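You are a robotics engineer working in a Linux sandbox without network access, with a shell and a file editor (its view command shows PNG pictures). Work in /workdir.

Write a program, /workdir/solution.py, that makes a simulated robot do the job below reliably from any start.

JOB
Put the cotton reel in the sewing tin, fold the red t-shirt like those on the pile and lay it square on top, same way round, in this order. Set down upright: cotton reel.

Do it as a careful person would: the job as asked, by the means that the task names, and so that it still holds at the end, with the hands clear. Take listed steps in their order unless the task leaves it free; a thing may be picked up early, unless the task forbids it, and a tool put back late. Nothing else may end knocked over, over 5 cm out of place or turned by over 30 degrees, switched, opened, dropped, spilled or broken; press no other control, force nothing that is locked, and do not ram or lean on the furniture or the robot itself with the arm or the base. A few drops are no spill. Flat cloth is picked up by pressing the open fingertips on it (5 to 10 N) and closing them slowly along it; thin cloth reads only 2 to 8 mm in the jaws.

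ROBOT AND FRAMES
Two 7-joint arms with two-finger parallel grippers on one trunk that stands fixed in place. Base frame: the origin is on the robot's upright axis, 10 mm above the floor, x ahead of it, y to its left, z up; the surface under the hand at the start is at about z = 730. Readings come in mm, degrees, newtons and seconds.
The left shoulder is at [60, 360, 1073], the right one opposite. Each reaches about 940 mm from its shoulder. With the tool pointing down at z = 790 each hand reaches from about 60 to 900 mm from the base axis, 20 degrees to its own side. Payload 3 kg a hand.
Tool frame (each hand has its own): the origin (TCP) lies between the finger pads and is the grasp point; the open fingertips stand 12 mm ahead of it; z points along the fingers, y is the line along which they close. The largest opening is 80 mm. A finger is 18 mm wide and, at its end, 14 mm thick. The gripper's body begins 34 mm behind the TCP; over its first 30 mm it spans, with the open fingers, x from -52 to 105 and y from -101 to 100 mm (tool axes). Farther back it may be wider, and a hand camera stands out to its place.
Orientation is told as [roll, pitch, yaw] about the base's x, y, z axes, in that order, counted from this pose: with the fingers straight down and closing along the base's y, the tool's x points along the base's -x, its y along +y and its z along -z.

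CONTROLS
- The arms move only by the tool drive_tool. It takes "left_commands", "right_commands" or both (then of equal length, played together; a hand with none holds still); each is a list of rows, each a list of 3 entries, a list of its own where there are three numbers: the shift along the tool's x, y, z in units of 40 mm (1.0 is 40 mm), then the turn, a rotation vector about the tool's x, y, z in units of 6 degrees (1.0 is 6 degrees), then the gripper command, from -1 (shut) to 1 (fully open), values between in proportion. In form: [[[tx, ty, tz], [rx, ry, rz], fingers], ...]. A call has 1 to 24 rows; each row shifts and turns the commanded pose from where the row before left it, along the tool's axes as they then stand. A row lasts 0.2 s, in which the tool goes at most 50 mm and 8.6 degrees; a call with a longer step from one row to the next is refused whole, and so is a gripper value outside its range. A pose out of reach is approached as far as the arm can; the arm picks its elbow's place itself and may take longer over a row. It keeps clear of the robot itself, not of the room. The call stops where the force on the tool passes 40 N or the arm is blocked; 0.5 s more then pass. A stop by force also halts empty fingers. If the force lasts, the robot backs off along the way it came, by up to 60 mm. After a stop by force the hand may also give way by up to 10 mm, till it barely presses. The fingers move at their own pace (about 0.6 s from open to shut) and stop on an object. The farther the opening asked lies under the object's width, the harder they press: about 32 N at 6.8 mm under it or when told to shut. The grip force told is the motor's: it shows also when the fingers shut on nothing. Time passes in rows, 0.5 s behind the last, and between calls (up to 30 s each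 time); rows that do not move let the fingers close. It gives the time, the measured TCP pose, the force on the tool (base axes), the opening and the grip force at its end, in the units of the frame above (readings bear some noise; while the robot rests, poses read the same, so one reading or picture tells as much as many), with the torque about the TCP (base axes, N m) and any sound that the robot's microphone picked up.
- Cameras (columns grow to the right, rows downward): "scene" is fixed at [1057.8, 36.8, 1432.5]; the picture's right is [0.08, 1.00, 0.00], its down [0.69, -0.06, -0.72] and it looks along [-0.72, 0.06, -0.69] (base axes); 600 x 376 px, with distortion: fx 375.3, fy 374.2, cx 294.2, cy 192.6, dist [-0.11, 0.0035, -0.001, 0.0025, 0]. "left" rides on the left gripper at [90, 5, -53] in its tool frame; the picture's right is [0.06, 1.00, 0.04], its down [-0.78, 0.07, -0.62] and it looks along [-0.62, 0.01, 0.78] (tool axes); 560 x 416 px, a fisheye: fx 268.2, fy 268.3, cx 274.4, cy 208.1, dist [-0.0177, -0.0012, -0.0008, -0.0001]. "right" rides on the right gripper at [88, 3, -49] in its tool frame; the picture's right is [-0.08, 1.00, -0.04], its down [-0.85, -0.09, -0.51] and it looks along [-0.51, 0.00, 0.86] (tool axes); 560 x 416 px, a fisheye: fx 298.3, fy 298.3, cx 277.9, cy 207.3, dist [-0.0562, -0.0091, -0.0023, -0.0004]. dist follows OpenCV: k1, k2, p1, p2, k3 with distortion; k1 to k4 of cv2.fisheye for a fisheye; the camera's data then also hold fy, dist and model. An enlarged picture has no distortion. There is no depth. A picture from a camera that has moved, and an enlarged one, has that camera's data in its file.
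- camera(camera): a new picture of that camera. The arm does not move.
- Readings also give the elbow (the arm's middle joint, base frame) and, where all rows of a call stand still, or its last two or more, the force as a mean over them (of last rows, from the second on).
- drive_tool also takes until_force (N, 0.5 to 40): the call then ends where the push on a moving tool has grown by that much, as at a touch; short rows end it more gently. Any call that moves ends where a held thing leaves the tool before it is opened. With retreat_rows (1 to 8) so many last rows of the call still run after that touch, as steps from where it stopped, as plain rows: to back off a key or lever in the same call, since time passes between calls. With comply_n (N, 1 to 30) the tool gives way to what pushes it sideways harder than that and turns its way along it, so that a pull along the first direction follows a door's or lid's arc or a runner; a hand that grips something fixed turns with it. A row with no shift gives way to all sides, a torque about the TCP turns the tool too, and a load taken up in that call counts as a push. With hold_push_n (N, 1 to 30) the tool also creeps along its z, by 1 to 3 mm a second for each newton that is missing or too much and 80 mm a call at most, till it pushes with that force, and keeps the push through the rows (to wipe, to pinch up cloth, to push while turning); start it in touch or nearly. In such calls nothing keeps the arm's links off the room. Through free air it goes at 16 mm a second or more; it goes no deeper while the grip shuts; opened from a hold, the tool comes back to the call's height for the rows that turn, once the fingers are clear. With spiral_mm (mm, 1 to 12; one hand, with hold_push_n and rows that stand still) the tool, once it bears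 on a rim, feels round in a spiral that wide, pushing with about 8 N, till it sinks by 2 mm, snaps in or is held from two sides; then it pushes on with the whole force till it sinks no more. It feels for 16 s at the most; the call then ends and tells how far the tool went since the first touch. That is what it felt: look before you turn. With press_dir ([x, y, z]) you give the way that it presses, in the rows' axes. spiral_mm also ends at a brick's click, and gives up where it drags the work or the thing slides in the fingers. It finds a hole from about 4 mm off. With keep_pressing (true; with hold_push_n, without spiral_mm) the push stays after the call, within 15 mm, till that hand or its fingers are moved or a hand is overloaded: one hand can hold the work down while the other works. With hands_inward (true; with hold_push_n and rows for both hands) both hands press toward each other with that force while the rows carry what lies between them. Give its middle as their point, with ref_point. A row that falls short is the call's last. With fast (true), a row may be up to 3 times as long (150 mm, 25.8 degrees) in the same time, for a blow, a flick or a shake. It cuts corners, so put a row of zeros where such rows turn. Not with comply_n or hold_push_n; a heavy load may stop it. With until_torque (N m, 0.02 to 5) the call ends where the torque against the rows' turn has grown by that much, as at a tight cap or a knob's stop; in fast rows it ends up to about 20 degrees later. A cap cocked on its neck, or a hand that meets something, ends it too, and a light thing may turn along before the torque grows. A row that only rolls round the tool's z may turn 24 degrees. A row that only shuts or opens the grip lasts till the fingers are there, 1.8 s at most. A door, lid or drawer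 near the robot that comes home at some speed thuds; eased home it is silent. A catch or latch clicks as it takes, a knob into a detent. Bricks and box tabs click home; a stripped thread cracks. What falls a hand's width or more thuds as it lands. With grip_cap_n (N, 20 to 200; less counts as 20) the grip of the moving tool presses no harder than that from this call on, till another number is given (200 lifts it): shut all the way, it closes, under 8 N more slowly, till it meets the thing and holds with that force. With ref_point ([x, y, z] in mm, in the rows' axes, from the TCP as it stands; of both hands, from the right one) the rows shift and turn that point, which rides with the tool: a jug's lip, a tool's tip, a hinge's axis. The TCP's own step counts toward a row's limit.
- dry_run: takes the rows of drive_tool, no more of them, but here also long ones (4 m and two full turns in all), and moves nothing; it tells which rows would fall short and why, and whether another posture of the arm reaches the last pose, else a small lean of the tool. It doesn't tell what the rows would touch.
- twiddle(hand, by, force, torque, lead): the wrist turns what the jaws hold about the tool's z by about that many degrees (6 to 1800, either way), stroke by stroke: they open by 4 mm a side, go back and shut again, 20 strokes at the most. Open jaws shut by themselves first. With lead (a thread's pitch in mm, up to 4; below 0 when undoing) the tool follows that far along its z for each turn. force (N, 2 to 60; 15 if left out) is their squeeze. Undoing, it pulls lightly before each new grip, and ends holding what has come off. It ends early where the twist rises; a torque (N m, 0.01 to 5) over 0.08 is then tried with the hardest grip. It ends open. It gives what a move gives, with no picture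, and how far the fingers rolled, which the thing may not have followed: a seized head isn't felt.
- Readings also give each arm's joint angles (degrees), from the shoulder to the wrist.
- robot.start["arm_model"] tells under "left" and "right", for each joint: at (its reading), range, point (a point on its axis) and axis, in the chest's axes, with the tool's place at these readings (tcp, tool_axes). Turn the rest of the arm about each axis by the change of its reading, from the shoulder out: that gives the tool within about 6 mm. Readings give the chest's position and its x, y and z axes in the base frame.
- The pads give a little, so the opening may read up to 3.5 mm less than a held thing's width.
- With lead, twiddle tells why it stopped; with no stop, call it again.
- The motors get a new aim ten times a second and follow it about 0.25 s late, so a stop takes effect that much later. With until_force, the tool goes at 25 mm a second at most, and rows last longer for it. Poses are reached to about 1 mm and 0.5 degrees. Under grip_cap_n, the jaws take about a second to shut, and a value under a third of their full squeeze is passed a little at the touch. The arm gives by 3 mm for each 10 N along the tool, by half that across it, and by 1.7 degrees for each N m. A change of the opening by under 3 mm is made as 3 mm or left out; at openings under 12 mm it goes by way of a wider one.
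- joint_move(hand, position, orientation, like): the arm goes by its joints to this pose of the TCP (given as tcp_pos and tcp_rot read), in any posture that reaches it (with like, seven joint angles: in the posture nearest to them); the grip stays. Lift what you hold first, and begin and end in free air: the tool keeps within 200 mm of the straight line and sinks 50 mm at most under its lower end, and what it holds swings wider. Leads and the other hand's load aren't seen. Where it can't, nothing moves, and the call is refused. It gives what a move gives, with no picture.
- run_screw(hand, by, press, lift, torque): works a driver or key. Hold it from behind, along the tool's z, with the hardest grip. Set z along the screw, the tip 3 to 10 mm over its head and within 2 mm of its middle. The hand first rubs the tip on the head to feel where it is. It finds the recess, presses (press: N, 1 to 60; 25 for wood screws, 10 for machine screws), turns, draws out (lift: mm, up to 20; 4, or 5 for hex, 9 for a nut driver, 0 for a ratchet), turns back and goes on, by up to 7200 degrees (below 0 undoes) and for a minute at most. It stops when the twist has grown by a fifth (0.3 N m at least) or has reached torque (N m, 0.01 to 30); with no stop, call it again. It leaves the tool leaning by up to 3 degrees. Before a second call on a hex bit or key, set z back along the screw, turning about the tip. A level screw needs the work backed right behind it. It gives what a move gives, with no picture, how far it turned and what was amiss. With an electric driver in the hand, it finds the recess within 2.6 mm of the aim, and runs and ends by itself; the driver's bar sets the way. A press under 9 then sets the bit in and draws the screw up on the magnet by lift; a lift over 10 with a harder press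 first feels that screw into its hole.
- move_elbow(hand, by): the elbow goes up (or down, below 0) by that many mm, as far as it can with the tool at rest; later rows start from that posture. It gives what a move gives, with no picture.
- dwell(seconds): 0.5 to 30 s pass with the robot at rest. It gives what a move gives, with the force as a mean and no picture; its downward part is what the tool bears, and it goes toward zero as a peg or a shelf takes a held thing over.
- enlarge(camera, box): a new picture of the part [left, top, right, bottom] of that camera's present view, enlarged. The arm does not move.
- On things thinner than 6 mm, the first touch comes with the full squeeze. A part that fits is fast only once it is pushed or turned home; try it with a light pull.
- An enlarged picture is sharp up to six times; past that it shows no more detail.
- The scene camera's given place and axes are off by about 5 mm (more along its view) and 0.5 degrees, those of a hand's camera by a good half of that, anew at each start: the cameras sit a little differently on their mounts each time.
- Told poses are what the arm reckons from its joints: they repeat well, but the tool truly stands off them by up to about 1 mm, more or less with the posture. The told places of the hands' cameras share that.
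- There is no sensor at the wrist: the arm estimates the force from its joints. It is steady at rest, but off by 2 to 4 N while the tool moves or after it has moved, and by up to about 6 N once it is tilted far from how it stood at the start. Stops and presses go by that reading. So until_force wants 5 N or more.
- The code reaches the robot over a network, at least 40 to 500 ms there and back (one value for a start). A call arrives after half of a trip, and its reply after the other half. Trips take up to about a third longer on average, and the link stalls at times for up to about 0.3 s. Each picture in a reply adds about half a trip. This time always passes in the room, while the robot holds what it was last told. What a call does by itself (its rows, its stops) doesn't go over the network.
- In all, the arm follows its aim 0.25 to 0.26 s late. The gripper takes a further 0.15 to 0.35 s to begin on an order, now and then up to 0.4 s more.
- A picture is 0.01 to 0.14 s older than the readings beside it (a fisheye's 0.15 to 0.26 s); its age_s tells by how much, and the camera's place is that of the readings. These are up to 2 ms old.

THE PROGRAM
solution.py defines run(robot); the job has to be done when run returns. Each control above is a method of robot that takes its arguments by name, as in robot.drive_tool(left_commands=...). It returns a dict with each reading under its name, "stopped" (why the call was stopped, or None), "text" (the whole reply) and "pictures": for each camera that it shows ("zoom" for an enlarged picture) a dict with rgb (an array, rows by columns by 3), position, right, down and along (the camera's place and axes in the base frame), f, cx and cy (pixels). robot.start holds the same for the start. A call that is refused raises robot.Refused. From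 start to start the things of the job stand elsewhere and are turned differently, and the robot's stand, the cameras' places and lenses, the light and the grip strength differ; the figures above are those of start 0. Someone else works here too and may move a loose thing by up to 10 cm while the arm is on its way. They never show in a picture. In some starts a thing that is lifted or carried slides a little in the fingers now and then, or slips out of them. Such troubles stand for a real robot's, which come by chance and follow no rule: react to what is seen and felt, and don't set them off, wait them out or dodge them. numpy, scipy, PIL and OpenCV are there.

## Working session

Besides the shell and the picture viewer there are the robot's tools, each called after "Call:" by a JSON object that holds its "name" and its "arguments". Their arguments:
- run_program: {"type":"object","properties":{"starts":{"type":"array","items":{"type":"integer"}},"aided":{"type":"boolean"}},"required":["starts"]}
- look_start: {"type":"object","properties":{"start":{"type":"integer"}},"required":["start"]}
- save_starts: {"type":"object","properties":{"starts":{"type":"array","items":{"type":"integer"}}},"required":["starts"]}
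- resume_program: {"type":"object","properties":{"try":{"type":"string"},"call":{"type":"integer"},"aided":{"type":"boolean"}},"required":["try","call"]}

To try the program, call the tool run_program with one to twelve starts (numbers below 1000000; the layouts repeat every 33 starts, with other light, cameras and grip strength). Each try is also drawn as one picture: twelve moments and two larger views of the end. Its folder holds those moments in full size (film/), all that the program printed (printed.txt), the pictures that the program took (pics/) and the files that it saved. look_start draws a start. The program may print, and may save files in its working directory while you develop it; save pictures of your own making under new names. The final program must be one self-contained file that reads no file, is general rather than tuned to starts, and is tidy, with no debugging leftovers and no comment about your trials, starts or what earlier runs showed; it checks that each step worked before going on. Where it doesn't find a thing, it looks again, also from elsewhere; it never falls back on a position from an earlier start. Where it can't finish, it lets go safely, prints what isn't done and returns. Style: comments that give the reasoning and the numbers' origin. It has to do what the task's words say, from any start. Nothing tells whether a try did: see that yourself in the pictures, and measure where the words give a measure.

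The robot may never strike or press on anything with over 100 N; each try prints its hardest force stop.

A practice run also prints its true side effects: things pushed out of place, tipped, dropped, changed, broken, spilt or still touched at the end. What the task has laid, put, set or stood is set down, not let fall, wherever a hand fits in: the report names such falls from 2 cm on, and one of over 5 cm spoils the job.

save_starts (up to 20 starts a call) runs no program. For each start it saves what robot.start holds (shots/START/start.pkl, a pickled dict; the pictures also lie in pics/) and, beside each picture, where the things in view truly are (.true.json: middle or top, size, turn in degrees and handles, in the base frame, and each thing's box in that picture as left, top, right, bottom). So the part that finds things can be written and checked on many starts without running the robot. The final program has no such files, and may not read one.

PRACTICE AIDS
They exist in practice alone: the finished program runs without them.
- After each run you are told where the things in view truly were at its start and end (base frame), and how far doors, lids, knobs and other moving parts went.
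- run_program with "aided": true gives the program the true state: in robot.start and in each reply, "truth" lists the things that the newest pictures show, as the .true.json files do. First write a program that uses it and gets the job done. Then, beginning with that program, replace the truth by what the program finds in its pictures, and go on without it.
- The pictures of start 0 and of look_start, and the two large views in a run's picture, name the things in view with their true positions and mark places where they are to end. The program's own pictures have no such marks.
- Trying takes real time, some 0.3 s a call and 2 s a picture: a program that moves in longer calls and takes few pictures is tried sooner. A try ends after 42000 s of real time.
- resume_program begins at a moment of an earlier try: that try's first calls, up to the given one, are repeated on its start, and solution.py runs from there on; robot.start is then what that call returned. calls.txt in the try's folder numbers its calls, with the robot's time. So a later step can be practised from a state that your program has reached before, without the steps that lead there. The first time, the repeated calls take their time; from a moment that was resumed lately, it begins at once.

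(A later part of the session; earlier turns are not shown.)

View /workdir/runs/057_start256/film.png

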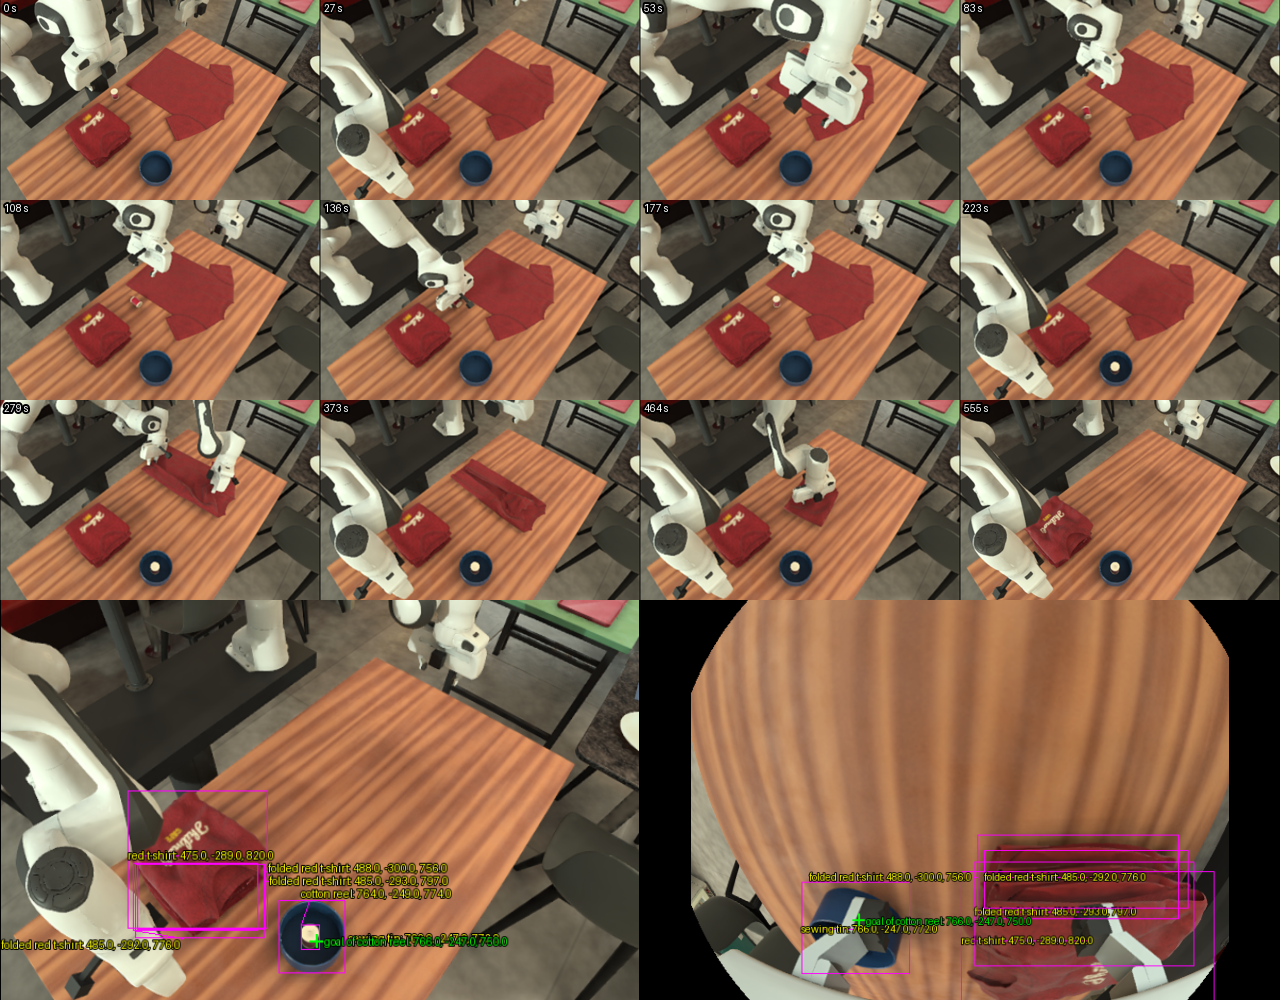

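View /tmp/a.png

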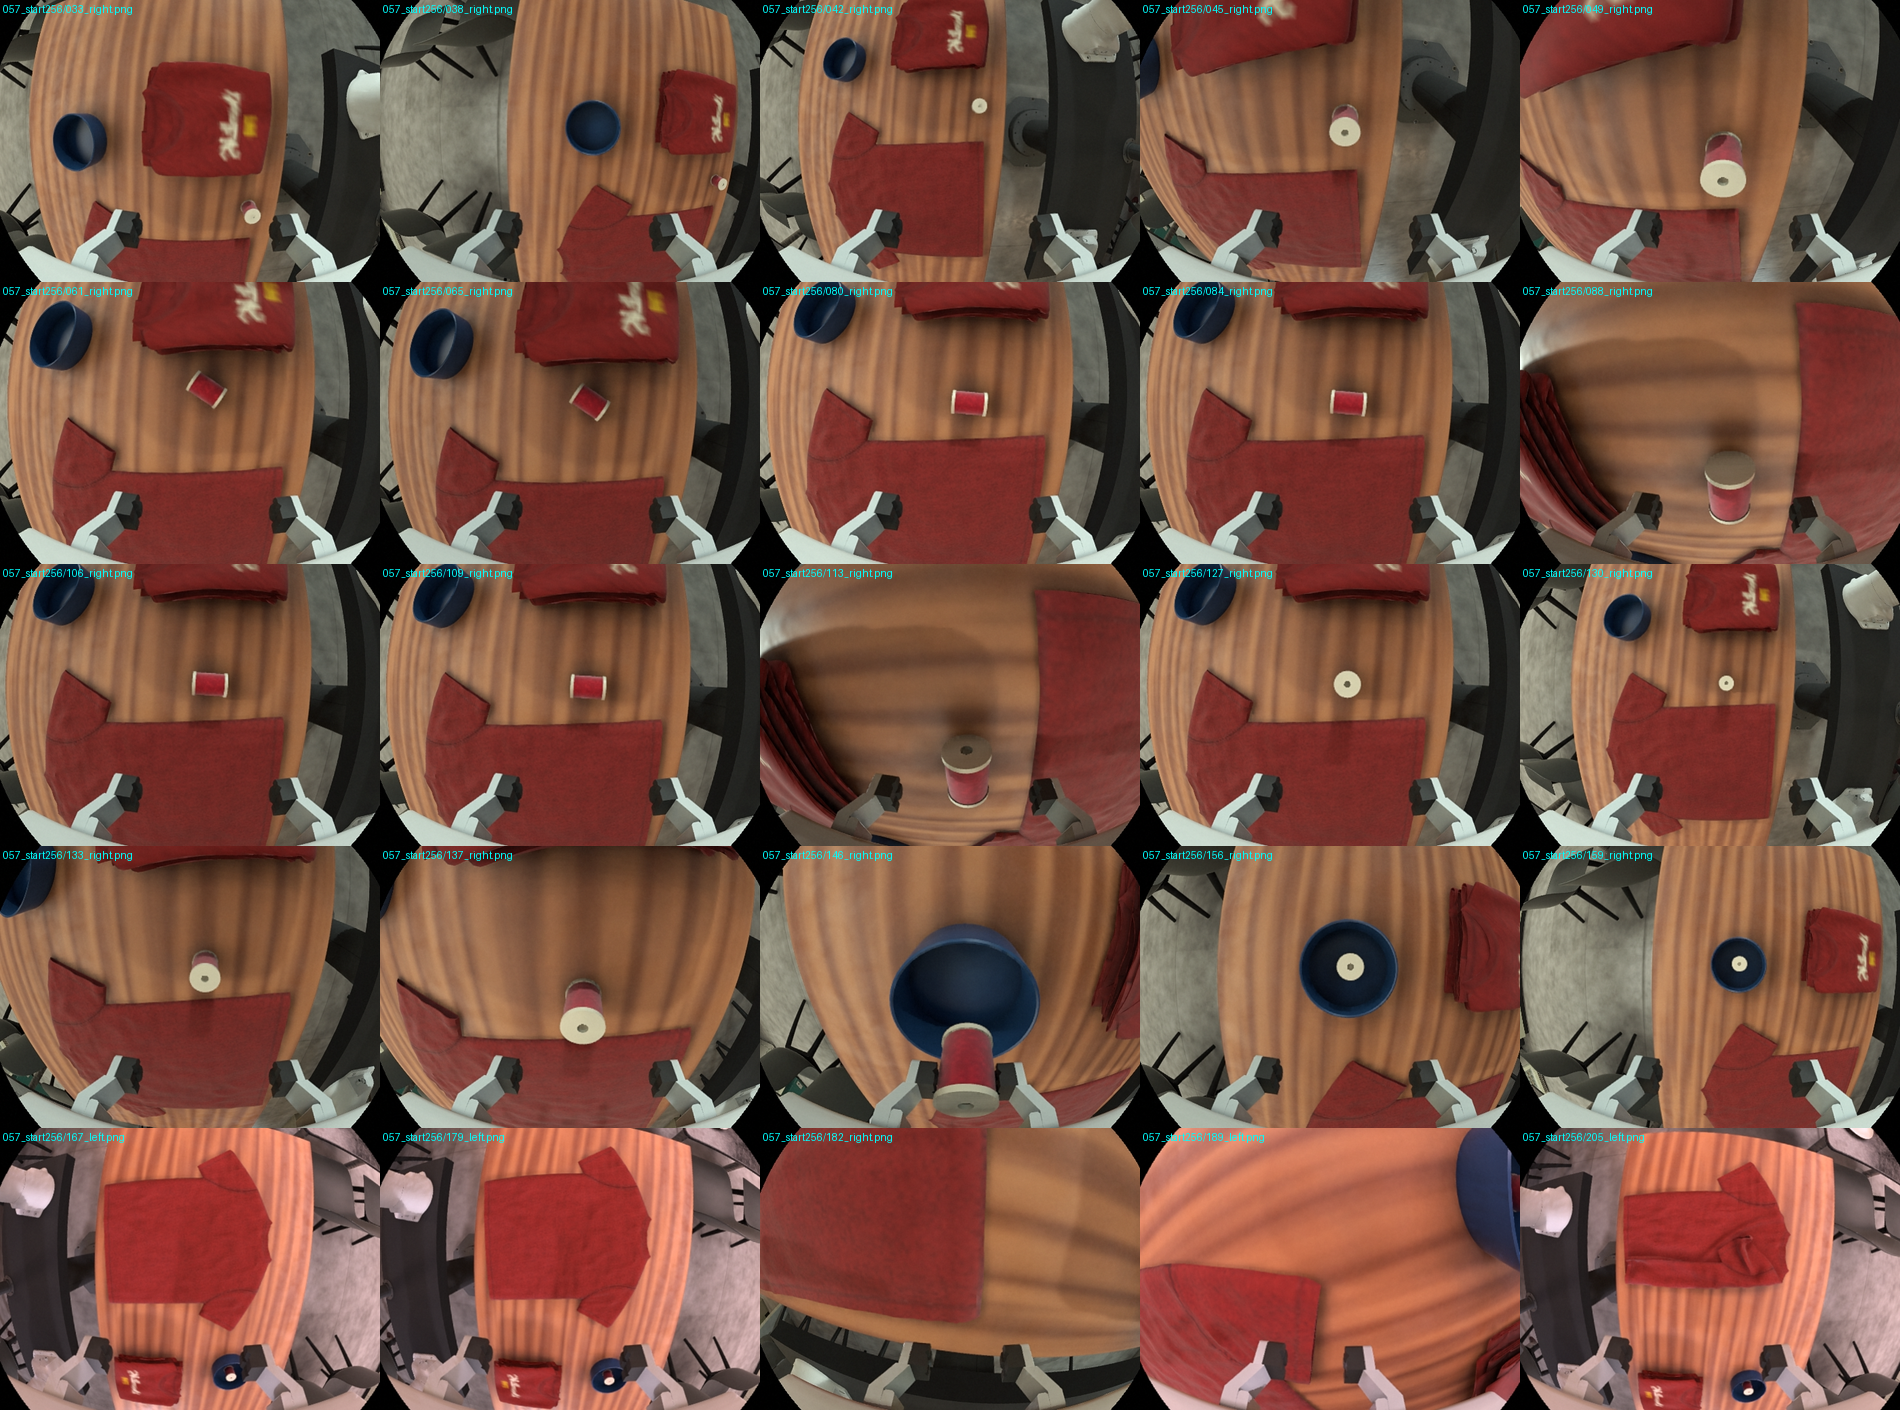

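```bash
cd /workdir; cat src/c_job.py | sed -n 1,420p
```

```text
# ---------------------------------------------------------------- the job

PILE_HEIGHT = 60    # three shirts; the true one is triangulated too
FOLD_ROOM = 9       # a side fold is round, and so ends about that far inside its line
TAPER = 23          # deeper flaps at the hem stay shut while the packet hangs, and hidden under the chest
SPLAY = 14          # hands side by side lean apart, as their wrists need more room than the shirt is wide
DIP = 24            # so far can a hand near the table tip toward its camera's side
# Views from over these places cover what the right hand can reach.
PLACES = (450, -100), (700, -150), (650, -400), (420, -350), (450, 120)
# How much cloth a pinch gathers. More layers need more, or the lowest stays behind.
CUFF_BITE, CORNER_BITE, HEM_BITE, CREASE_BITE = 18, 26, 30, 26


@dataclass(frozen=True)
class Pinch:
    """A grip on the edge that faces `out`, `inset` from its corner toward `aside` (with no inset,
    anywhere on that edge). One finger stands `bite` inside the edge. The other sweeps in from
    beside the cloth, so that it also takes the lowest layer."""
    corner: np.ndarray
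    out: np.ndarray
    aside: np.ndarray
    inset: float
    bite: float
    yaw: float
    tilt: float = 3.0       # lowers the outer fingertip by the cloth's thickness, onto the table
    paired: bool = False    # the other hand takes the same edge

    def fitted(self, cloth):
        if self.inset:
            return replace(self, corner=find_corner(cloth, self.corner, self.out, self.aside))
        return replace(self, corner=self.corner + self.out * find_edge(cloth, self.corner, self.out))

    def pose(self, hand):
        opening = self.bite + 16
        point = self.corner - self.inset * self.aside + (opening / 2 - self.bite) * self.out
        upright = Pose(point + (TIP + self.tilt) * UP, self.yaw, opening, -self.tilt * self.out)
        # A lean along the edge leaves both fingertips down. It keeps the wrists apart, or adds reach.
        if self.paired:
            return upright.but(lean=upright.lean - SPLAY * self.aside)
        outward = self.aside * np.sign(self.aside @ (point - shoulder(hand)))
        leaning = [upright.but(lean=upright.lean + lean * outward) for lean in range(0, 15, 2)]
        return next((pose for pose in leaning if stretch(hand, pose) < LONGEST - 20), leaning[-1])


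def ducked(pose):
    """The right hand under the left arm. It leans so that its top, 300 over the fingers,
    keeps to x = 330, where that arm's elbow arches highest."""
    return pose.but(lean=np.array([np.clip(np.degrees((pose.point[0] - 330) / 300), -15, 22), pose.lean[1], 0]))


def astride(reel, lean):
    """Jaws across the thread of a lying reel, fingertips past its axis."""
    return Pose(reel.at(0, 0, REEL_RADIUS + 5), reel.heading, 60, lean * reel.ahead)


def poses_of(pinches):
    return {hand: pinch.pose(hand) for hand, pinch in pinches.items()}


class Job:
    def __init__(self, robot):
        self.hands = Hands(robot)
        self.table = TABLE_GUESS
        self.near_edge = None   # the table reaches at least this near to the robot
        self.tin = self.pile = None
        self.shirt = None       # frame at the middle of the hem
        self.scale = 1.0
        self.packet = None      # the folded shirt, still face down, with its crease ahead
        self.repeating = False  # the present step has been begun anew

    # -- getting about

    def travel(self, hand, pose):
        """Up, across and down: a few cm over the pile, the tallest thing there, and no
        higher, to pass under the other arm. A hand rises and sinks on its own side."""
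        route = [self.hands.pose[hand], pose]
        if np.linalg.norm((pose.point - route[0].point)[:2]) > 40:
            rises = [max(0, self.table + 105 - end.point[2]) for end in route]
            route = [end.moved(rise * (UP + direction(90 * SIDE[hand]))) for end, rise in zip(route, rises)]
            # A leaning hand's camera hangs lower.
            route = [way.but(lean=np.zeros(3)) if way.point[2] < self.table + 170 and way.axes()[2, 0] < 0 else way
                     for way in route]
        route = [route[0].toward(route[1], share) for share in np.linspace(0, 1, 4)] + [pose]
        self.hands.go(hand, *[within_reach(hand, way) for way in route])

    def park(self, hand):
        """Out of the other arm's way and of its camera's."""
        side = SIDE[hand]
        self.travel(hand, Pose(np.array([600, 470 * side, self.table + 150]), -90 * side))
        self.hands.untwist(hand)

    def look(self, hand, point, height, radius):
        self.travel(hand, viewing_pose(point, height, -90 * SIDE[hand]))
        self.hands.untwist(hand)
        return self.glance(hand, point, radius)

    def glance(self, hand, point, radius):
        return View(self.hands.picture(hand), point, radius, max(1.0, radius / 250))

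    def cloth(self, view):
        """The shirt in a view: the largest red patch that is not the pile."""
        if self.pile:
            rim = self.pile_rim()
            view.seen &= ~view.covered_by(np.concatenate([rim, rim + (self.table - rim[0, 2]) * UP]))
        blobs = red_patches(view, 1500)
        if not blobs:
            raise Trouble("the t-shirt is not to be seen")
        return blobs[0]

    def survey(self, point, height):
        """The cloth from above, with the left hand's camera."""
        rise = self.table + 280 - self.hands.pose["left"].point[2]
        if rise > 0:
            self.hands.shift(["left"], rise * UP)   # lets the right hand out from under that arm
        self.park("right")
        view = self.look("left", at_height(point, self.table + 4), height, 0.85 * height)
        return view, self.cloth(view)

    def pile_rim(self):
        """The lower shirts of a pile stand out from the top one by up to 15."""
        return Box(self.pile.origin, self.pile.heading, self.pile.length + 30, self.pile.width + 30).rim()

    def obstacles(self):
        """Points along the upper edges of the pile and the tin."""
        return np.concatenate([self.pile_rim(), circle(at_height(self.tin.middle, self.table + 60),
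                                                       self.tin.diameter / 2 + 4)])

    def clear(self, pose, shifts):
        """For each shift of a pose near the table: are the gripper's body and its camera clear?"""
        x, y, z = np.moveaxis((self.obstacles() - (pose.point + shifts)[:, None]) @ pose.axes(), -1, 0)
        body = (np.abs(x) < 52) & (np.abs(y) < 108)
        camera = (x > 0) & (x < 130) & (np.abs(y) < 45)
        return ~((body | camera) & (z < -28)).any(axis=1)

    def workable(self, hand, pose, shifts):
        reach = stretch(hand, pose, shifts)
        # Nearer to the other shoulder than this, the wrist meets that arm.
        apart = np.linalg.norm((pose.point + shifts - shoulder(hand) * (1, -1, 1))[:, :2], axis=1) > 240
        return (reach > SHORTEST) & (reach < LONGEST - 6) & apart & self.clear(pose, shifts)

    def least_shift(self, poses, pushing, cloth, aim=0.0, back=340, room=None):
        """No slide if all poses are workable. Else the one nearest to `aim` that makes them so, leaves
        `room` between the cloth and the other things and goes at most `back` toward the table's edge."""
        hull, obstacles = cv2.convexHull(cloth[:, :2].astype(np.float32)), self.obstacles()

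        def gap(shift):
            return -max(cv2.pointPolygonTest(hull, point[:2] - shift[:2], True) for point in obstacles)

        none = np.zeros(3)
        room = room or min(gap(none), 20)
        if gap(none) >= room and all(self.workable(hand, pose, none[None]) for hand, pose in poses.items()):
            return none
        grid = Frame(none, 0).at(*np.mgrid[-340:161:10, -380:201:10])
        shifts = grid.reshape(-1, 3)
        fine = np.all([self.workable(hand, pose, shifts) for hand, pose in poses.items()]
                      + [self.clear(pose, shifts) for pose in pushing.values()], axis=0)
        # The cloth follows only roughly, so the slide aims well inside what would do.
        shifts = grid[(ndimage.distance_transform_edt(fine.reshape(grid.shape[:2])) > 1.5) & (grid[..., 0] >= -back)]
        x, y, _ = (shifts - aim).T
        for shift in shifts[np.argsort(np.hypot(2 * x, y))]:
            if gap(shift) >= room:
                return shift
        raise Trouble("there is no room to work on the t-shirt")

    # -- finding the things

    def find_shirt(self):
        """Looks from above where the left hand starts, then from other places."""
        start = self.hands.robot.start["left_tcp_pos"]
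        for x, y in [(560, start[1] - 60), (680, 200), (500, 420), (500, 80)]:
            view = self.look("left", np.array([x, y, self.table + 3]), 560, 560)
            for blob in red_patches(view, 15000)[:1]:
                guesses = [Frame(view.middle(blob) - 250 * direction(heading), heading)
                           for heading in range(-180, 180, 45)]
                fits = [fit_outline(view, blob, shirt_outline(1), guess, True) for guess in guesses]
                frame, self.scale, share = max(fits, key=lambda fit: fit[2])
                if share > 0.6:
                    self.shirt = Frame(at_height(frame.origin, self.table), wrap(frame.heading))
                    return
        raise Trouble("no spread t-shirt was found")

    def search(self, find, name, height, likely):
        """Looks for a thing with the right hand's camera, first where it is likely to be."""
        for place in [likely, *PLACES]:
            found = find(self.look("right", at_height(place, self.table + height), 430, 420))
            if found:
                return found
        raise Trouble(f"the {name} was not found")

    def pile_in(self, view):
        """A red patch of a folded shirt's size, well beside the loose one or where it was seen before."""
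        for blob in red_patches(view, 25000):
            middle = view.middle(blob)
            placed = np.linalg.norm((middle - self.pile.origin)[:2]) < 130 if self.pile \
                else abs(self.shirt.local(middle)[1]) > 300
            if placed and view.area(blob) < 90000:
                return fit_folded(view, blob, self.shirt.heading)
        return None

    def flange_in(self, view):
        view.seen &= ~view.covered_by(self.pile.rim())      # its print is pale too
        return find_flange(view)

    def top_of_pile(self, likely):
        """The rectangle of the uppermost shirt, at the height of its print. From straight
        above it hides the lower ones; its outline lies half its thickness, 10, under its top."""
        rough = self.search(self.pile_in, "pile", PILE_HEIGHT, likely)
        pictures = [self.look("right", rough.at(a, 0), 320, 10).picture for a in (140, 0)]
        top = match_height(pictures, rough.at(-15, 0), 80, self.table + np.arange(10.0, 130.0))
        box = self.pile_in(View(pictures[1], at_height(rough.origin, top - 10), 260, 1.0))
        if not box:
            raise Trouble("the pile was not found again")
        return Box(box.at(0, 0, 10), box.heading, box.length, box.width)

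    def feel_table(self):
        """Between the sleeve and the hem's corner there is bare table."""
        above = Pose(self.shirt.at(170, 215, 100), self.shirt.heading - 90)
        self.hands.go("left", above, above.moved(-50 * UP))
        if not self.hands.touch_down("left", 70, PRESS):    # enough when upright, and it lands more gently
            raise Trouble("the table was not felt")
        self.table = self.hands.pose["left"].point[2] - TIP
        self.hands.go("left", above)

    def take_stock(self):
        self.park("right")
        self.find_shirt()
        self.persist(self.feel_table)
        self.find_shirt()
        self.near_edge = self.shirt.at(*shirt_outline(self.scale).T)[:, 0].min()
        self.park("left")
        self.pile = self.top_of_pile(self.shirt.at(80, -460))
        self.tin = self.search(find_tin, "sewing tin", REEL_HEIGHT, self.pile.at(280, 40))

    # -- the reel

    def stow_reel(self):
        """Looks, takes the step that is due and looks again, till the reel stands upright in the tin."""
        likely, handled, upright = self.shirt.at(40, -240), False, False
        yaw = self.pile.heading + 90    # jaws along the pile's side keep the gripper's long body off it
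        for _ in range(16):             # standing it up after a fall takes up to four steps
            reel = self.find_reel(likely, handled)
            try:
                if isinstance(reel, Frame):
                    upright = self.right_reel(reel)
                elif upright and self.in_tin(reel.middle):
                    return
                else:
                    likely = reel.middle
                    top, holed = self.sight_reel(likely, yaw)
                    upright = upright or holed
                    if top is None or (upright and self.in_tin(top)):
                        continue
                    (self.carry_reel if upright else self.tip_reel)(Pose(top - 10 * UP, yaw))
            except Trouble:
                upright = False
                if self.hands.holds("right"):
                    self.hands.touch_down("right", 100)
            likely, handled = self.hands.pose["right"].point, True
            self.hands.grip(["right"], max(self.hands.width("right"), 2 * REEL_RADIUS) + 20)
            self.hands.shift(["right"], 90 * UP, step=25)
        raise Trouble("the cotton reel could not be stood in the tin")

    def in_tin(self, point):
        return np.linalg.norm((point - self.tin.middle)[:2]) < self.tin.diameter / 2 - 5

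    def find_reel(self, likely, handled):
        """Its upper flange if it stands, a frame along its axis if it lies."""
        with suppress(Trouble):
            return (handled and self.see_lying_reel(likely)) or self.search(self.flange_in, "reel", REEL_HEIGHT, likely)
        for place in [likely, *PLACES]:
            reel = self.see_lying_reel(place)
            if reel:
                return reel
        raise Trouble("the cotton reel was not found")

    def see_lying_reel(self, likely):
        """Two looks, the second from straight above; None where no reel lies."""
        for _ in range(2):
            view = self.look("right", at_height(likely, self.table + 1.5 * REEL_RADIUS), 260, 180)
            reel = None if self.flange_in(view) else find_lying_reel(view)
            if not reel:
                return None
            likely = reel.origin
        return Frame(at_height(likely, self.table), reel.heading)

    def sight_reel(self, top, yaw):
        """The reel's upper end, where the lines of sight from two heights over it cross (None if they
        don't, as when it has been moved), and whether the hole shows in it."""
        lines = []
        for height in (130, 50):
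            self.travel("right", Pose(top + height * UP, yaw))
            view = self.glance("right", top, 170)
            flange = self.flange_in(view)
            if not flange:
                return None, False
            lines.append((view.eye, flange.middle - view.eye))
            top = flange.middle
        (first, first_ray), (second, second_ray) = lines
        share = np.linalg.lstsq(np.stack([first_ray, -second_ray], axis=1), second - first, rcond=None)[0]
        crossing = second + share[1] * second_ray
        agree = np.linalg.norm(first + share[0] * first_ray - crossing) < 5 and abs(crossing[2] - top[2]) < 15
        return crossing if agree else None, hole_contrast(view.picture, top, np.eye(3)[:2], 5) > HOLE_CONTRAST / 2

    def take_reel(self, pose):
        if self.in_tin(pose.point):
            pose = pose.moved(4 * UP).but(opening=48)   # clear of the tin's floor and wall
        self.travel("right", pose.moved(45 * UP))
        if self.hands.go("right", within_reach("right", pose), step=4, until_force=10):
            raise Trouble("something is in the fingers' way")
        self.hands.grip(["right"], 0)
        if self.hands.width("right") < REEL_RADIUS:
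            raise Trouble("the fingers missed the reel")
        return self.hands.pose["right"]

    def lower_reel(self, pose):
        self.hands.go("right", pose.moved(15 * UP), step=20, carrying=True)
        self.hands.touch_down("right", 30, carrying=True)

    def carry_reel(self, grip):
        """Round the pile's corner and just over the tin's rim, with a last look in case the tin has been moved."""
        held = self.take_reel(grip)
        corner = at_height(self.pile.at(self.pile.length / 2 + 50, self.pile.width / 2 + 60), held.point[2] + 85)
        self.hands.go("right", held.moved(self.lift_for(held) * UP), step=10, carrying=True)
        self.hands.go("right", within_reach("right", held.but(point=corner)), step=20, carrying=True)
        for _ in range(3):
            down = within_reach("right", held.but(point=at_height(self.tin.middle, held.point[2])))
            self.hands.go("right", down.moved(85 * UP), step=30, carrying=True)
            before, self.tin = self.tin, find_tin(self.glance("right", self.tin.middle, 220)) or self.tin
            if np.linalg.norm(self.tin.middle - before.middle) < 25:
                break
        down = down.but(point=at_height(self.tin.middle, held.point[2]))
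        self.hands.go("right", down.moved(70 * UP), step=25, carrying=True)
        self.lower_reel(down)

    def lift_for(self, held):
        """Beside the pile the reel is carried low; elsewhere it has to clear the pile and the tin."""
        a, c = self.pile.local(held.point)
        return 30 if a < self.pile.length / 2 and c > self.pile.width / 2 else 80

    # -- standing up a reel that has fallen

    def free_spot(self):
        """Beside the pile, more than half the gripper's body away from it."""
        return Frame(at_height(self.pile.at(0, self.pile.width / 2 + 125), self.table), self.pile.heading)

    def move_reel(self, grip, goal):
        held, goal = self.take_reel(grip), goal.but(opening=0)
        lift = self.lift_for(held) * UP
        self.hands.go("right", held.moved(lift), goal.moved(lift), step=15, carrying=True)
        self.lower_reel(goal)

    def tip_reel(self, grip):
        """A reel that stands on its head is brought to the free spot, and there laid on its side."""
        spot = self.free_spot()
        if np.hypot(*spot.local(grip.point)) > 25:
            self.move_reel(grip, grip.but(point=at_height(spot.origin, grip.point[2])))
        else:
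            self.move_reel(Pose(grip.point, spot.heading, 70, (DIP - 88) * spot.ahead), astride(spot, DIP))

    def right_reel(self, reel):
        """A lying reel is brought to the free spot, turned till its top faces the robot,
        and raised by a quarter turn. Takes the next of these steps; True after the last."""
        spot = self.free_spot()
        askew = wrap(reel.heading - spot.heading, 180)
        reel = Frame(reel.origin, spot.heading + askew)
        if self.in_tin(reel.origin):
            self.move_reel(astride(Frame(reel.origin, spot.heading + askew % 180), 0), astride(spot, 0))
        elif abs(askew) > 45:
            # It points at the pile, from which the hand leans away.
            self.move_reel(astride(Frame(reel.origin, spot.heading + askew % 180), -25), astride(spot, -25))
        elif abs(askew) > 20 or np.linalg.norm(reel.origin - spot.origin) > 25:
            # Held high, by its flanges' faces, it can be taken right next to the pile.
            self.move_reel(*(Pose(frame.at(0, 0, REEL_RADIUS + TIP + 3), frame.heading + 90, 68)
                             for frame in (reel, spot)))
        elif not self.top_is_near(reel):
            self.move_reel(astride(reel, 0), astride(Frame(spot.origin, spot.heading + 180), 0))
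        else:
            self.move_reel(astride(Frame(reel.at(-12, 0), reel.heading), DIP),
                           Pose(spot.at(0, 0, REEL_HEIGHT - 12), spot.heading, lean=(DIP - 88) * spot.ahead))
            return True
        return False

    def top_is_near(self, reel):
        self.travel("right", Pose(reel.at(-15, 0, 55), reel.heading))
        face = reel.at(-REEL_HEIGHT / 2, 0, REEL_RADIUS)
        # It may have rolled a little. Shadows on the table round it give up to half the hole's contrast.
        return hole_contrast(self.hands.picture("right"), face, np.array([reel.left, UP]), 17) > 0.7 * HOLE_CONTRAST

    # -- handling cloth

    def slide(self, pushing, shift, turn=0.0):
        """Cloth clings to the fingertips and to itself better than to the table, so all
        its layers follow fingertips that press on it."""
        pushing = {hand: within_reach(hand, within_reach(hand, pose.moved(shift)).moved(-shift))
                   for hand, pose in pushing.items()}
        for hand, pose in pushing.items():
            self.travel(hand, pose.moved(45 * UP))
        self.hands.move({hand: [pose.moved(10 * UP)] for hand, pose in pushing.items()}, step=20)
        self.hands.play({hand: [self.hands.pose[hand]] * 8 for hand in pushing}, hold_push_n=PRESS)
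        ends = {hand: self.hands.pose[hand].moved(shift) for hand in pushing}
        self.hands.move({hand: [end, end.but(yaw=end.yaw + turn)] for hand, end in ends.items()},
                        step=15, hold_push_n=PRESS)
        self.hands.shift(pushing, 55 * UP)

    def slide_shirt(self, pushing, shift):
        self.slide(pushing, shift * (1 + 15 / np.linalg.norm(shift)))   # it stretches before it follows
        self.shirt = Frame(self.shirt.origin + shift, self.shirt.heading)

    def aim(self, hand, pinch):
        """A close look corrects a pinch by a few mm. Where it disagrees by more, the shirt has been moved,
        or shaded wood passes for cloth from so near. Then a second look from above has the last word."""
        self.travel(hand, pinch.pose(hand).moved(45 * UP))
        view = self.glance(hand, pinch.corner + 4 * UP, 110)
        with suppress(Trouble):
            aimed = pinch.fitted(view.points[self.cloth(view)])
            if np.linalg.norm(aimed.corner - pinch.corner) < 18:    # a finger's width
                return aimed
        if not self.repeating:
            raise Trouble("the t-shirt is not where it was seen")
        return pinch
```

```bash
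cd /workdir; cat dev/fin.py; python3 dev/fin.py 057
```

```text
# python3 dev/fin.py NNN : end pictures against the true pile (green: top shirt 244x215, yellow: +15), with the tin beside
exec(open('/workdir/dev/seg.py').read().split("if __name__=='__main__':\n    T")[0])
import glob,sys
def truth(n):
    i=next(i for i in range(1000,1059) if i%33==n%33 and os.path.exists(f'shots/{i}')); T={}
    for c in ('scene','left','right'):
        for t in json.load(open(f'shots/{i}/pics/000_{c}.true.json'))['things']:
            if 'top' not in t and not (t['name'] in T and T[t['name']]['centre'][2]>t['centre'][2]): T[t['name']]=t
    return T
tiles=[]; print('start  size   far near left right (beyond the top shirt) turn  rise')
for d in sorted(glob.glob(f'runs/{sys.argv[1]}_*'),key=lambda d:int(d.split('start')[1])):
    n=int(d.split('start')[1]); T=truth(n); q=T['folded red t-shirt']; F=Frame(at_height(q['centre'],q['foot_top_z'][1]),q['yaw']+90)
    P=[runpic(f) for f in sorted(glob.glob(d+'/pics/*_right.png'))[-3:]]
    z=match_height(P[1:],F.at(-15,0),80,F.origin[2]+np.arange(-10.,60)); v=View(P[2],F.at(0,0,10),200,1.0); b=red_patches(v,20000)
    if b:
        a,c=F.local(v.points[b[0]]); e=[np.percentile(x,99.8) for x in(a,-a,c,-c)]; B=fit_box(v,b[0],F.heading)
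        print('%4d %4.0fx%.0f %4.0f %4.0f %4.0f %4.0f %6.1f %4.0f'%(n,e[0]+e[1],e[2]+e[3],e[0]-122,e[1]-122,e[2]-107.5,e[3]-107.5,B.heading-F.heading,z-F.origin[2]))
    def flat(p,F,L,W):
        a,c=np.meshgrid(np.arange(L/2,-L/2,-1.),np.arange(W/2,-W/2,-1.),indexing='ij'); u,w,_=project(p,F.at(a,c)); return cv2.remap(np.asarray(p['rgb']),u.astype('f'),w.astype('f'),cv2.INTER_CUBIC)
    im=flat(P[2],Frame(F.at(0,0,10),F.heading),310,280); g=200/np.percentile(im[...,0],90); im=np.clip(im*g,0,255).astype('uint8')
    cv2.rectangle(im,(33,33),(247,277),(0,255,0)); cv2.rectangle(im,(18,18),(262,292),(255,255,0)); cv2.putText(im,str(n),(2,13),0,.45,(255,255,255))
    t=T['sewing tin']; G=Frame(at_height(t['centre'],t['foot_top_z'][1]),0)
    side=np.concatenate([cv2.resize(flat(p,G,150,150),(100,100),interpolation=cv2.INTER_AREA) for p in P]+[np.zeros((10,100,3),'uint8')])
    tiles.append(np.concatenate([im,side],1))
tiles+=[tiles[0]*0]*(-len(tiles)%4); Image.fromarray(np.concatenate([np.concatenate(tiles[i:i+4],1) for i in range(0,len(tiles),4)])).save('/tmp/a.png')
start  size   far near left right (beyond the top shirt) turn  rise
 246  261x224    2   15    2    7   -4.7   31
 247  245x230    1   -0    5   10    3.7   19
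 248  252x234   -3   11   15    4    1.8   23
 249  259x229   -4   19    7    8    0.4   25
 250  245x230   -0    1   10    4    2.0   24
 251  237x214  -18   10    1   -2    0.1   20
 252  243x228   -7    6    2   11   -1.8   24
 253  245x224   -6    7   12   -3    1.8   20
 254  238x227   -5   -1    2   10   -0.5   23
 255  243x226   -4    3   16   -5    1.7   19
 256  245x212   -8    9    6   -9    1.9   22
 277  240x230    3   -7   18   -2    2.5   20
```

```bash
cd /workdir; sed -n 420,800p src/c_job.py
```

```text
        return pinch

    def pinch(self, pinches):
        """Takes hold, and tries again where a hand stays empty."""
        for _ in range(4):
            aimed = {hand: self.aim(hand, pinch) for hand, pinch in pinches.items()}
            self.close_on(aimed)
            pinches = {hand: replace(pinch, bite=pinch.bite + 4, inset=1.2 * pinch.inset)
                       for hand, pinch in aimed.items() if not self.hands.holds(hand)}
            if not pinches:
                self.hands.mark()
                return
            self.hands.grip(pinches, 35)
        raise Trouble("the cloth could not be pinched up")

    def close_on(self, pinches):
        """Presses the fingertips down and shuts them slowly. The hand goes inward by half of what
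        they shut, a row later since the fingers lag, so that the inner finger stays in its place."""
        poses = poses_of(pinches)
        self.hands.move({hand: [pose.moved(30 * UP), pose.moved(5 * UP)] for hand, pose in poses.items()}, step=20)
        rows = int(max(pose.opening for pose in poses.values()) / 5.5)
        paths = {}
        for hand, pinch in pinches.items():
            pose = self.hands.pose[hand]
            # Orders under 3 mm are left out, so the last 12 are shut in one.
            openings = [pose.opening] * 5 + list(np.linspace(pose.opening, 12, rows)) + [0] * 3
            paths[hand] = [pose.moved(pinch.out * (max(before, 3) - pose.opening) / 2).but(opening=now)
                           for before, now in zip(openings, openings[1:])]
        self.hands.play(paths, hold_push_n=PRESS)
        # Shut while pressing, the fingers may stop short of their full squeeze. The pleat
        # stays between them while they are eased a little and shut anew.
        weak = [hand for hand in pinches if self.hands.squeeze(hand) < 14]
        self.hands.grip(weak, 7)
        self.hands.grip(weak, 0)

    def carry(self, routes, step=22):
        """Where the cloth leaves one hand, the other lays it back as it was."""
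        try:
            self.hands.move(routes, step=step, carrying=True)
        except Trouble:
            self.hands.retrace()
            raise

    def between_hands(self, heading):
        middle = np.mean([pose.point for pose in self.hands.pose.values()], axis=0)
        return Frame(at_height(middle, self.table), heading)

    def abreast(self, frame, stations, wider=0):
        """Routes of the hands side by side through stations (a, z, lean ahead), as far apart as
        they are now, or `wider` to tauten the edge between them."""
        half = np.linalg.norm(self.hands.pose["left"].point - self.hands.pose["right"].point) / 2 + wider / 2
        return {hand: [within_reach(hand, Pose(frame.at(a, side * half, z), frame.heading - 90 * side, 0,
                                               lean * frame.ahead - SPLAY * side * frame.left), frame.ahead)
                       for a, z, lean in stations] for hand, side in SIDE.items()}

    def let_go(self, onward):
        """Opens, then goes on a little, so that the trailing fingers brush the edge flat."""
        self.hands.grip(SIDE, 40)
        self.hands.shift(SIDE, 25 * onward + 4 * UP, 30 * onward + 40 * UP, step=20)

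    def set_down(self):
        """Lowers whatever the hands hold till it is borne, lets go and lifts them off."""
        holding = {hand: pose for hand, pose in self.hands.pose.items() if self.hands.holds(hand)}
        self.hands.move({hand: [pose.but(point=at_height(pose.point, self.table + TIP + 10))]
                         for hand, pose in holding.items()}, step=5, until_force=6)
        self.hands.grip(SIDE, 50)
        self.hands.shift([hand for hand in SIDE if self.hands.pose[hand].point[2] < self.table + 140], 55 * UP)

    def persist(self, step, *arguments):
        """Each step begins with a look, so one that goes wrong can be begun anew."""
        self.repeating = False
        for _ in range(3):
            try:
                return step(*arguments)
            except Trouble:
                self.set_down()
                self.repeating = True
        return step(*arguments)

    # -- the sides

    def see_shirt(self, open_sides):
        """Finds the shirt anew by its middle and the sides that still lie open; returns its points."""
        middle = self.shirt.at(250, 45 * sum(open_sides))
        view, blob = self.survey(middle, 540)
        outline = shirt_outline(self.scale)
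        outline = outline[np.isin(np.sign(outline[:, 1]), open_sides) | (np.abs(outline[:, 1]) < 70)]
        guesses = self.shirt, Frame(self.shirt.origin + at_height(view.middle(blob) - middle, 0), self.shirt.heading)
        frame, _, share = max((fit_outline(view, blob, outline, guess) for guess in guesses), key=lambda fit: fit[2])
        if share < 0.4:
            raise Trouble("the t-shirt has lost its shape")
        self.shirt = frame
        return view.points[blob]

    def both_ends(self, toward):
        """Where to press on a shirt with folded sides. Cloth can be pulled but not pushed, so the
        left hand is near the side that leads; the right one has to stay off the pile."""
        shirt = self.shirt
        return {"right": ducked(Pose(shirt.at(55, 20 + 30 * toward, TIP + 4), shirt.heading + 180, 20)),
                "left": Pose(shirt.at(345, 55 * toward, TIP + 6), shirt.heading - 160, 20)}

    def side_pinches(self, side):
        """Left hand at the cuff, right hand at the hem's corner, cameras away from the robot."""
        shirt = self.shirt
        low, top, hem = (shirt.at(a * self.scale, side * c * self.scale) for a, c in (CUFF_LOW, CUFF_TOP, HEM_CORNER))
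        cuff = heading_of(top - low)
        return {"left": Pinch(top, direction(cuff + 90 * side), direction(cuff), 20, CUFF_BITE, cuff - 180),
                "right": Pinch(hem, side * shirt.left, -shirt.ahead, 18, CORNER_BITE, shirt.heading + 180)}

    def bring_side_in_reach(self, side, open_sides):
        for attempt in range(5):
            cloth = self.see_shirt(open_sides)
            pinches, shirt = self.side_pinches(side), self.shirt
            if side > 0:
                # The strip that is left should end up between the arms.
                pushing, aim = self.both_ends(-1), min(0, 150 - shirt.at(NECK, 0)[1]) * direction(90)
            else:
                pushing, aim = {"left": Pose(shirt.at(260, 150 - 7 * attempt, TIP + 3), shirt.heading - 70, 50)}, 0.0
            shift = self.least_shift(poses_of(pinches), pushing, cloth, aim,
                                     pinches["right"].corner[0] - self.near_edge + 15)
            if not shift.any():
                return pinches, cloth
            self.slide_shirt(pushing, shift)
        raise Trouble("the t-shirt could not be slid into reach")

    def stroke_out(self, hand, pinch, lacking):
        """A corner that is turned over lies as far inside the outline as it lacks outside. Shut
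        fingertips, 7 over the table and so just over the flat cloth, push it back out."""
        outward = lacking / np.linalg.norm(lacking)
        end = within_reach(hand, Pose(pinch.corner + (TIP + 7) * UP, pinch.yaw, 0))
        end = end.moved(np.sin(np.radians(np.linalg.norm(end.lean))) * 10 * UP)     # a leaning tip's edge hangs lower
        begin = end.moved(-2 * lacking - 30 * outward)
        self.travel(hand, begin.moved(45 * UP))
        self.hands.go(hand, begin, end, step=12)
        self.hands.shift([hand], 55 * UP)

    def spread_side(self, side, open_sides):
        """Brings a side into reach and its corners flat; returns the pinches for it."""
        for attempt in range(3):
            pinches, cloth = self.bring_side_in_reach(side, open_sides)
            lacks = {hand: at_height(pinch.corner - cloth[np.linalg.norm(cloth - pinch.corner, axis=1).argmin()], 0)
                     for hand, pinch in pinches.items()}
            turned = [hand for hand in SIDE if np.linalg.norm(lacks[hand]) > 40]     # a slide warps it by up to 30
            if not turned or attempt == 2:
                break
            self.stroke_out(turned[0], pinches[turned[0]], lacks[turned[0]])
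        if "left" in turned:
            # A sleeve that is tucked under ends up inside the fold anyway: it is taken as it lies.
            shirt = self.shirt
            pinches["left"] = Pinch(shirt.at(360 * self.scale, side * 230), side * shirt.left, shirt.ahead, 0,
                                    CORNER_BITE, shirt.heading - 180)
        return {hand: pinch.fitted(cloth) for hand, pinch in pinches.items()}

    def fold_arc(self, hand, side):
        """Takes a pinched edge over to its mirror image in the fold line. The arc lies midway between a half
        circle, which would drag the shirt, and a triangle, which would let the flap sag, with 15 % of slack."""
        pose = self.hands.pose[hand]
        a, c = self.shirt.local(pose.point)
        # At the cuffs both lines are set a calibrated 4 to the right, which centres the collar.
        line = side * (self.pile.width / 2 + FOLD_ROOM) - (side * TAPER if hand == "right" else 4)
        twist = 2 * wrap(self.shirt.heading - pose.yaw, 180)
        arc = []
        for share in np.linspace(0, 1, 15)[1:]:
            across = (np.cos(np.pi * share) + 1 - 2 * share) / 2
            rise = 0.85 * (np.sin(np.pi * share) + 1 - abs(1 - 2 * share)) / 2
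            point = self.shirt.at(a, line + (c - line) * across, TIP + 3 + abs(c - line) * rise + 14 * share)
            lean = (1 - share) * pose.lean + 25 * share * side * self.shirt.left
            arc.append(Pose(point, pose.yaw + twist * share, 0, lean))
        return [within_reach(hand, ducked(way) if hand == "right" else way) for way in arc]

    def fold_side(self, side, still_open):
        pinches = self.spread_side(side, [side] + still_open)
        # The right hand goes first: the left forearm then bars its way.
        self.pinch({"right": pinches["right"]})
        self.hands.go("right", within_reach("right", ducked(self.hands.pose["right"].moved(6 * UP))))
        self.pinch({"left": pinches["left"]})
        self.carry({hand: self.fold_arc(hand, side) for hand in SIDE}, step=42)
        self.let_go(-side * self.shirt.left)
        cloth = self.see_shirt(still_open)
        if np.percentile(side * self.shirt.local(cloth)[1], 99.5) > self.pile.width / 2 + 35:
            raise Trouble("a side of the t-shirt did not stay folded")

    # -- the half fold

    def end_pinches(self, box, end, bite, tilt):
        """Hands side by side, cameras outward, at the corners of a box's far (1) or near (-1) end."""
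        return {hand: Pinch(at_height(box.at(end * box.length / 2, side * (box.width / 2 - 10)), self.table),
                            end * box.ahead, side * box.left, 17, bite, box.heading - 90 * side, tilt, True)
                for hand, side in SIDE.items()}

    def see_strip(self):
        view, blob = self.survey(self.shirt.at(250, 0), 450)
        strip = fit_box(view, blob, self.shirt.heading)
        self.shirt = Frame(at_height(strip.at(-strip.length / 2, 0), self.table), strip.heading)
        return strip, view.points[blob]

    def bring_hem_in_reach(self):
        for _ in range(5):
            strip, cloth = self.see_strip()
            pinches = {hand: pinch.fitted(cloth) for hand, pinch in self.end_pinches(strip, -1, HEM_BITE, 5).items()}
            shift = self.least_shift(poses_of(pinches), {}, cloth, back=0)
            if not shift.any():
                return pinches
            self.slide_shirt(self.both_ends(np.sign(shift @ strip.left)), shift)
        raise Trouble("the t-shirt could not be slid into reach")

    def fold_in_half(self):
        self.pinch(self.bring_hem_in_reach())
        held = self.between_hands(self.shirt.heading)
        # The strip is first drawn nearer, till the right hand reaches its neck upright.
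        length, back = NECK * self.scale - HEM_BITE, 0
        while stretch("right", Pose(held.at(length - back - 25, -95, 45), 90)) > LONGEST \
                and held.at(-back, 0)[0] > max(200, self.near_edge - 170):
            back += 10
        self.carry(self.abreast(held, [(0, 35, 0), (-back, 45, 0)], wider=6))
        self.hands.mark()
        held = Frame(held.at(-back, 0), held.heading)
        # A half circle about the crease to be; from its top the neck is in view.
        self.carry(self.abreast(held, [(40, 110, 0), (120, 170, 0), (220, 200, 0)]))
        view = self.glance("left", held.at(length - 40, 0, 3), 220)
        a, c = held.local(view.points[self.cloth(view)])
        collar = np.percentile(a[np.abs(c) < 80], 99.8)
        # Seen aslant, the thickness of the far side puts the chest's middle 4 too far right.
        held = Frame(held.origin, held.heading + heading_of((collar - 85, c[np.abs(a - collar + 85) < 45].mean() + 4)))
        landing = collar - HEM_BITE - 4     # the hem ends just short of the collar's tips
        self.carry(self.abreast(held, [(landing - 120, 170, 0), (landing - 50, 110, -5), (landing - 16, 62, -10),
                                       (landing, 38, -15)]))
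        self.let_go(held.ahead)
        self.packet = Frame(held.at(landing - 95, 0), held.heading + 180)

    def see_packet(self):
        """The packet is longer than wide, which tells its heading within a quarter turn either way."""
        view, blob = self.survey(self.packet.origin, 380)
        box = fit_box(view, blob, self.packet.heading)
        if box.width > box.length:
            box = fit_box(view, blob, self.packet.heading + wrap(box.heading + 90 - self.packet.heading, 180))
        self.packet = Box(at_height(box.origin, self.table), wrap(box.heading), box.length, box.width)
        if box.length > self.pile.length + 60 or box.width > self.pile.width + 45:
            raise Trouble("the t-shirt did not stay folded")
        return view.points[blob]

    def fold(self):
        if abs(self.shirt.heading) > 45 or abs(self.pile.heading) > 45:
            raise Trouble("the collars do not point away from the robot")
        self.persist(self.fold_side, -1, [1])
        self.persist(self.fold_side, 1, [])
        self.persist(self.fold_in_half)
        self.see_packet()

    # -- onto the pile

    def turn_packet(self):
        """Turns the crease away from the robot and into reach; returns the pinches for it."""
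        lag, cloth = 5, self.see_packet()
        for _ in range(7):
            packet = self.packet
            # In quarter turns, so that a look tells how far it followed. The hands make up for the last 15.
            whole = wrap(self.pile.heading - packet.heading)
            turn = np.clip(whole, -100, 100) if abs(whole) > 15 else 0.0
            goal = Box(packet.origin, wrap(packet.heading + (whole if turn else 0)), packet.length, packet.width)
            pinches = self.end_pinches(goal, 1, CREASE_BITE, 9)
            if turn:
                shift = self.least_shift(poses_of(pinches), {},
                                         circle(packet.origin, np.hypot(packet.length, packet.width) / 2), room=25)
            else:
                pinches = {hand: pinch.fitted(cloth) for hand, pinch in pinches.items()}
                shift = self.least_shift(poses_of(pinches), {}, cloth)
                if not shift.any():
                    return pinches
            twist = np.clip(turn + lag * np.sign(turn), -105, 105)    # the cloth stays behind as it last did
            self.slide({"left": Pose(packet.at(0, 0, TIP + 10), -80 - twist / 2)}, 1.1 * shift, twist)
            self.packet = Frame(packet.origin + shift, packet.heading + 0.6 * twist)
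            cloth = self.see_packet()
            lag = np.clip(abs(twist) - abs(wrap(self.packet.heading - packet.heading)), 0, 30)
        raise Trouble("the folded t-shirt could not be turned")

    def lift_packet(self):
        """Peels the packet up from its crease, over its open end, till it hangs free. Then takes it
        over the pile's far edge; returns the lane along which it is to be laid down."""
        self.pinch(self.turn_packet())
        self.carry(self.abreast(self.between_hands(self.packet.heading),
                                [(-10, 70, 0), (-55, 170, 0), (-130, 250, 0), (-150, 335, 0)], wider=6))
        # The lane ends a bite inside the pile's near edge. It is turned against the packet's skew,
        # and by a calibrated 2 degrees more, by which the cloth settles clockwise of it.
        lane = Frame(self.pile.at(CREASE_BITE + 3 - self.pile.length / 2, 0),
                     self.pile.heading + 2 - np.clip(self.hanging_skew(), -4, 4))
        self.carry(self.abreast(lane, [(self.run_up() - 125, 275, 0), (self.run_up(), 275, 0)]))
        return lane

    def run_up(self):
        """How far up the lane the collar touches down: its tips stand 12 beyond the shoulders."""
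        return self.pile.length + 12 - CREASE_BITE

    def hanging_skew(self):
        """By how many degrees the packet hangs to the left, as it does from unequal pinches.
        Each hand's camera looks down along one of its sides, to a corner 215 below the fingers."""
        held, corners = self.between_hands(self.packet.heading), []
        for hand, side in SIDE.items():
            view = self.glance(hand, at_height(held.at(0, 100 * side), self.hands.pose[hand].point[2] - 215), 110)
            with suppress(Trouble):
                corners.append(side * np.percentile(side * held.local(view.points[self.cloth(view)])[1], 99.5))
        # Seen so aslant, sheen can make cloth and wood alike. True corners lie the packet's width apart.
        if len(corners) < 2 or abs(corners[0] - corners[1] - self.packet.width) > 20:
            return 0.0
        return heading_of((215, np.mean(corners)))

    def lay_on_pile(self):
        """The collar comes down on the far edge. The hands then swing round it to the near one,
        at a little less than the packet's length, so that it is neither dragged nor buckled."""
        self.park("left")
        self.pile = self.top_of_pile(self.pile.origin)
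        lane, far = self.persist(self.lift_packet), self.run_up()
        self.hands.move(self.abreast(lane, [(far, 205, 0), (far - 50, 190, -2.5), (far - 120, 140, -5),
                                            (42, 85, -10), (16, 55, -10), (0, 42, -10)]), step=22)
        self.let_go(-self.pile.ahead)
        self.hands.shift(SIDE, 40 * UP)
        self.park("left")
        self.check_pile()

    def check_pile(self):
        pile, top = self.pile, self.top_of_pile(self.pile.origin)
        self.park("right")
        a, c = pile.local(top.rim())
        off = np.abs([a.max() - pile.length / 2, a.min() + pile.length / 2,
                      c.max() - pile.width / 2, c.min() + pile.width / 2]).max()
        if top.origin[2] < pile.origin[2] + 5 or abs(wrap(top.heading - pile.heading)) > 45:
            raise Trouble("the t-shirt does not lie on the pile like the others")
        if off > 25 + 5:    # the task's tolerance, and what a rectangle's corners stand beyond the round shoulders
            raise Trouble(f"the t-shirt lies {off:.0f} mm off an edge of the pile")


def run(robot):
    job = Job(robot)
    steps = [(job.take_stock, "find the things"), (job.stow_reel, "put the cotton reel in the sewing tin"),
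             (job.fold, "fold the t-shirt"), (job.lay_on_pile, "lay it square on the pile")]
    try:
        while steps:
            steps[0][0]()
            steps.pop(0)
    except (Trouble, robot.Refused) as trouble:
        print(f"Not done: {'; '.join(what for _, what in steps)}. Reason: {trouble}.")
        try:
            job.set_down()
        except (Trouble, robot.Refused) as further:
            print(f"The hands could not be cleared: {further}.")
    else:
        print("Done: the reel stands in the tin and the folded t-shirt lies on the pile.")
```

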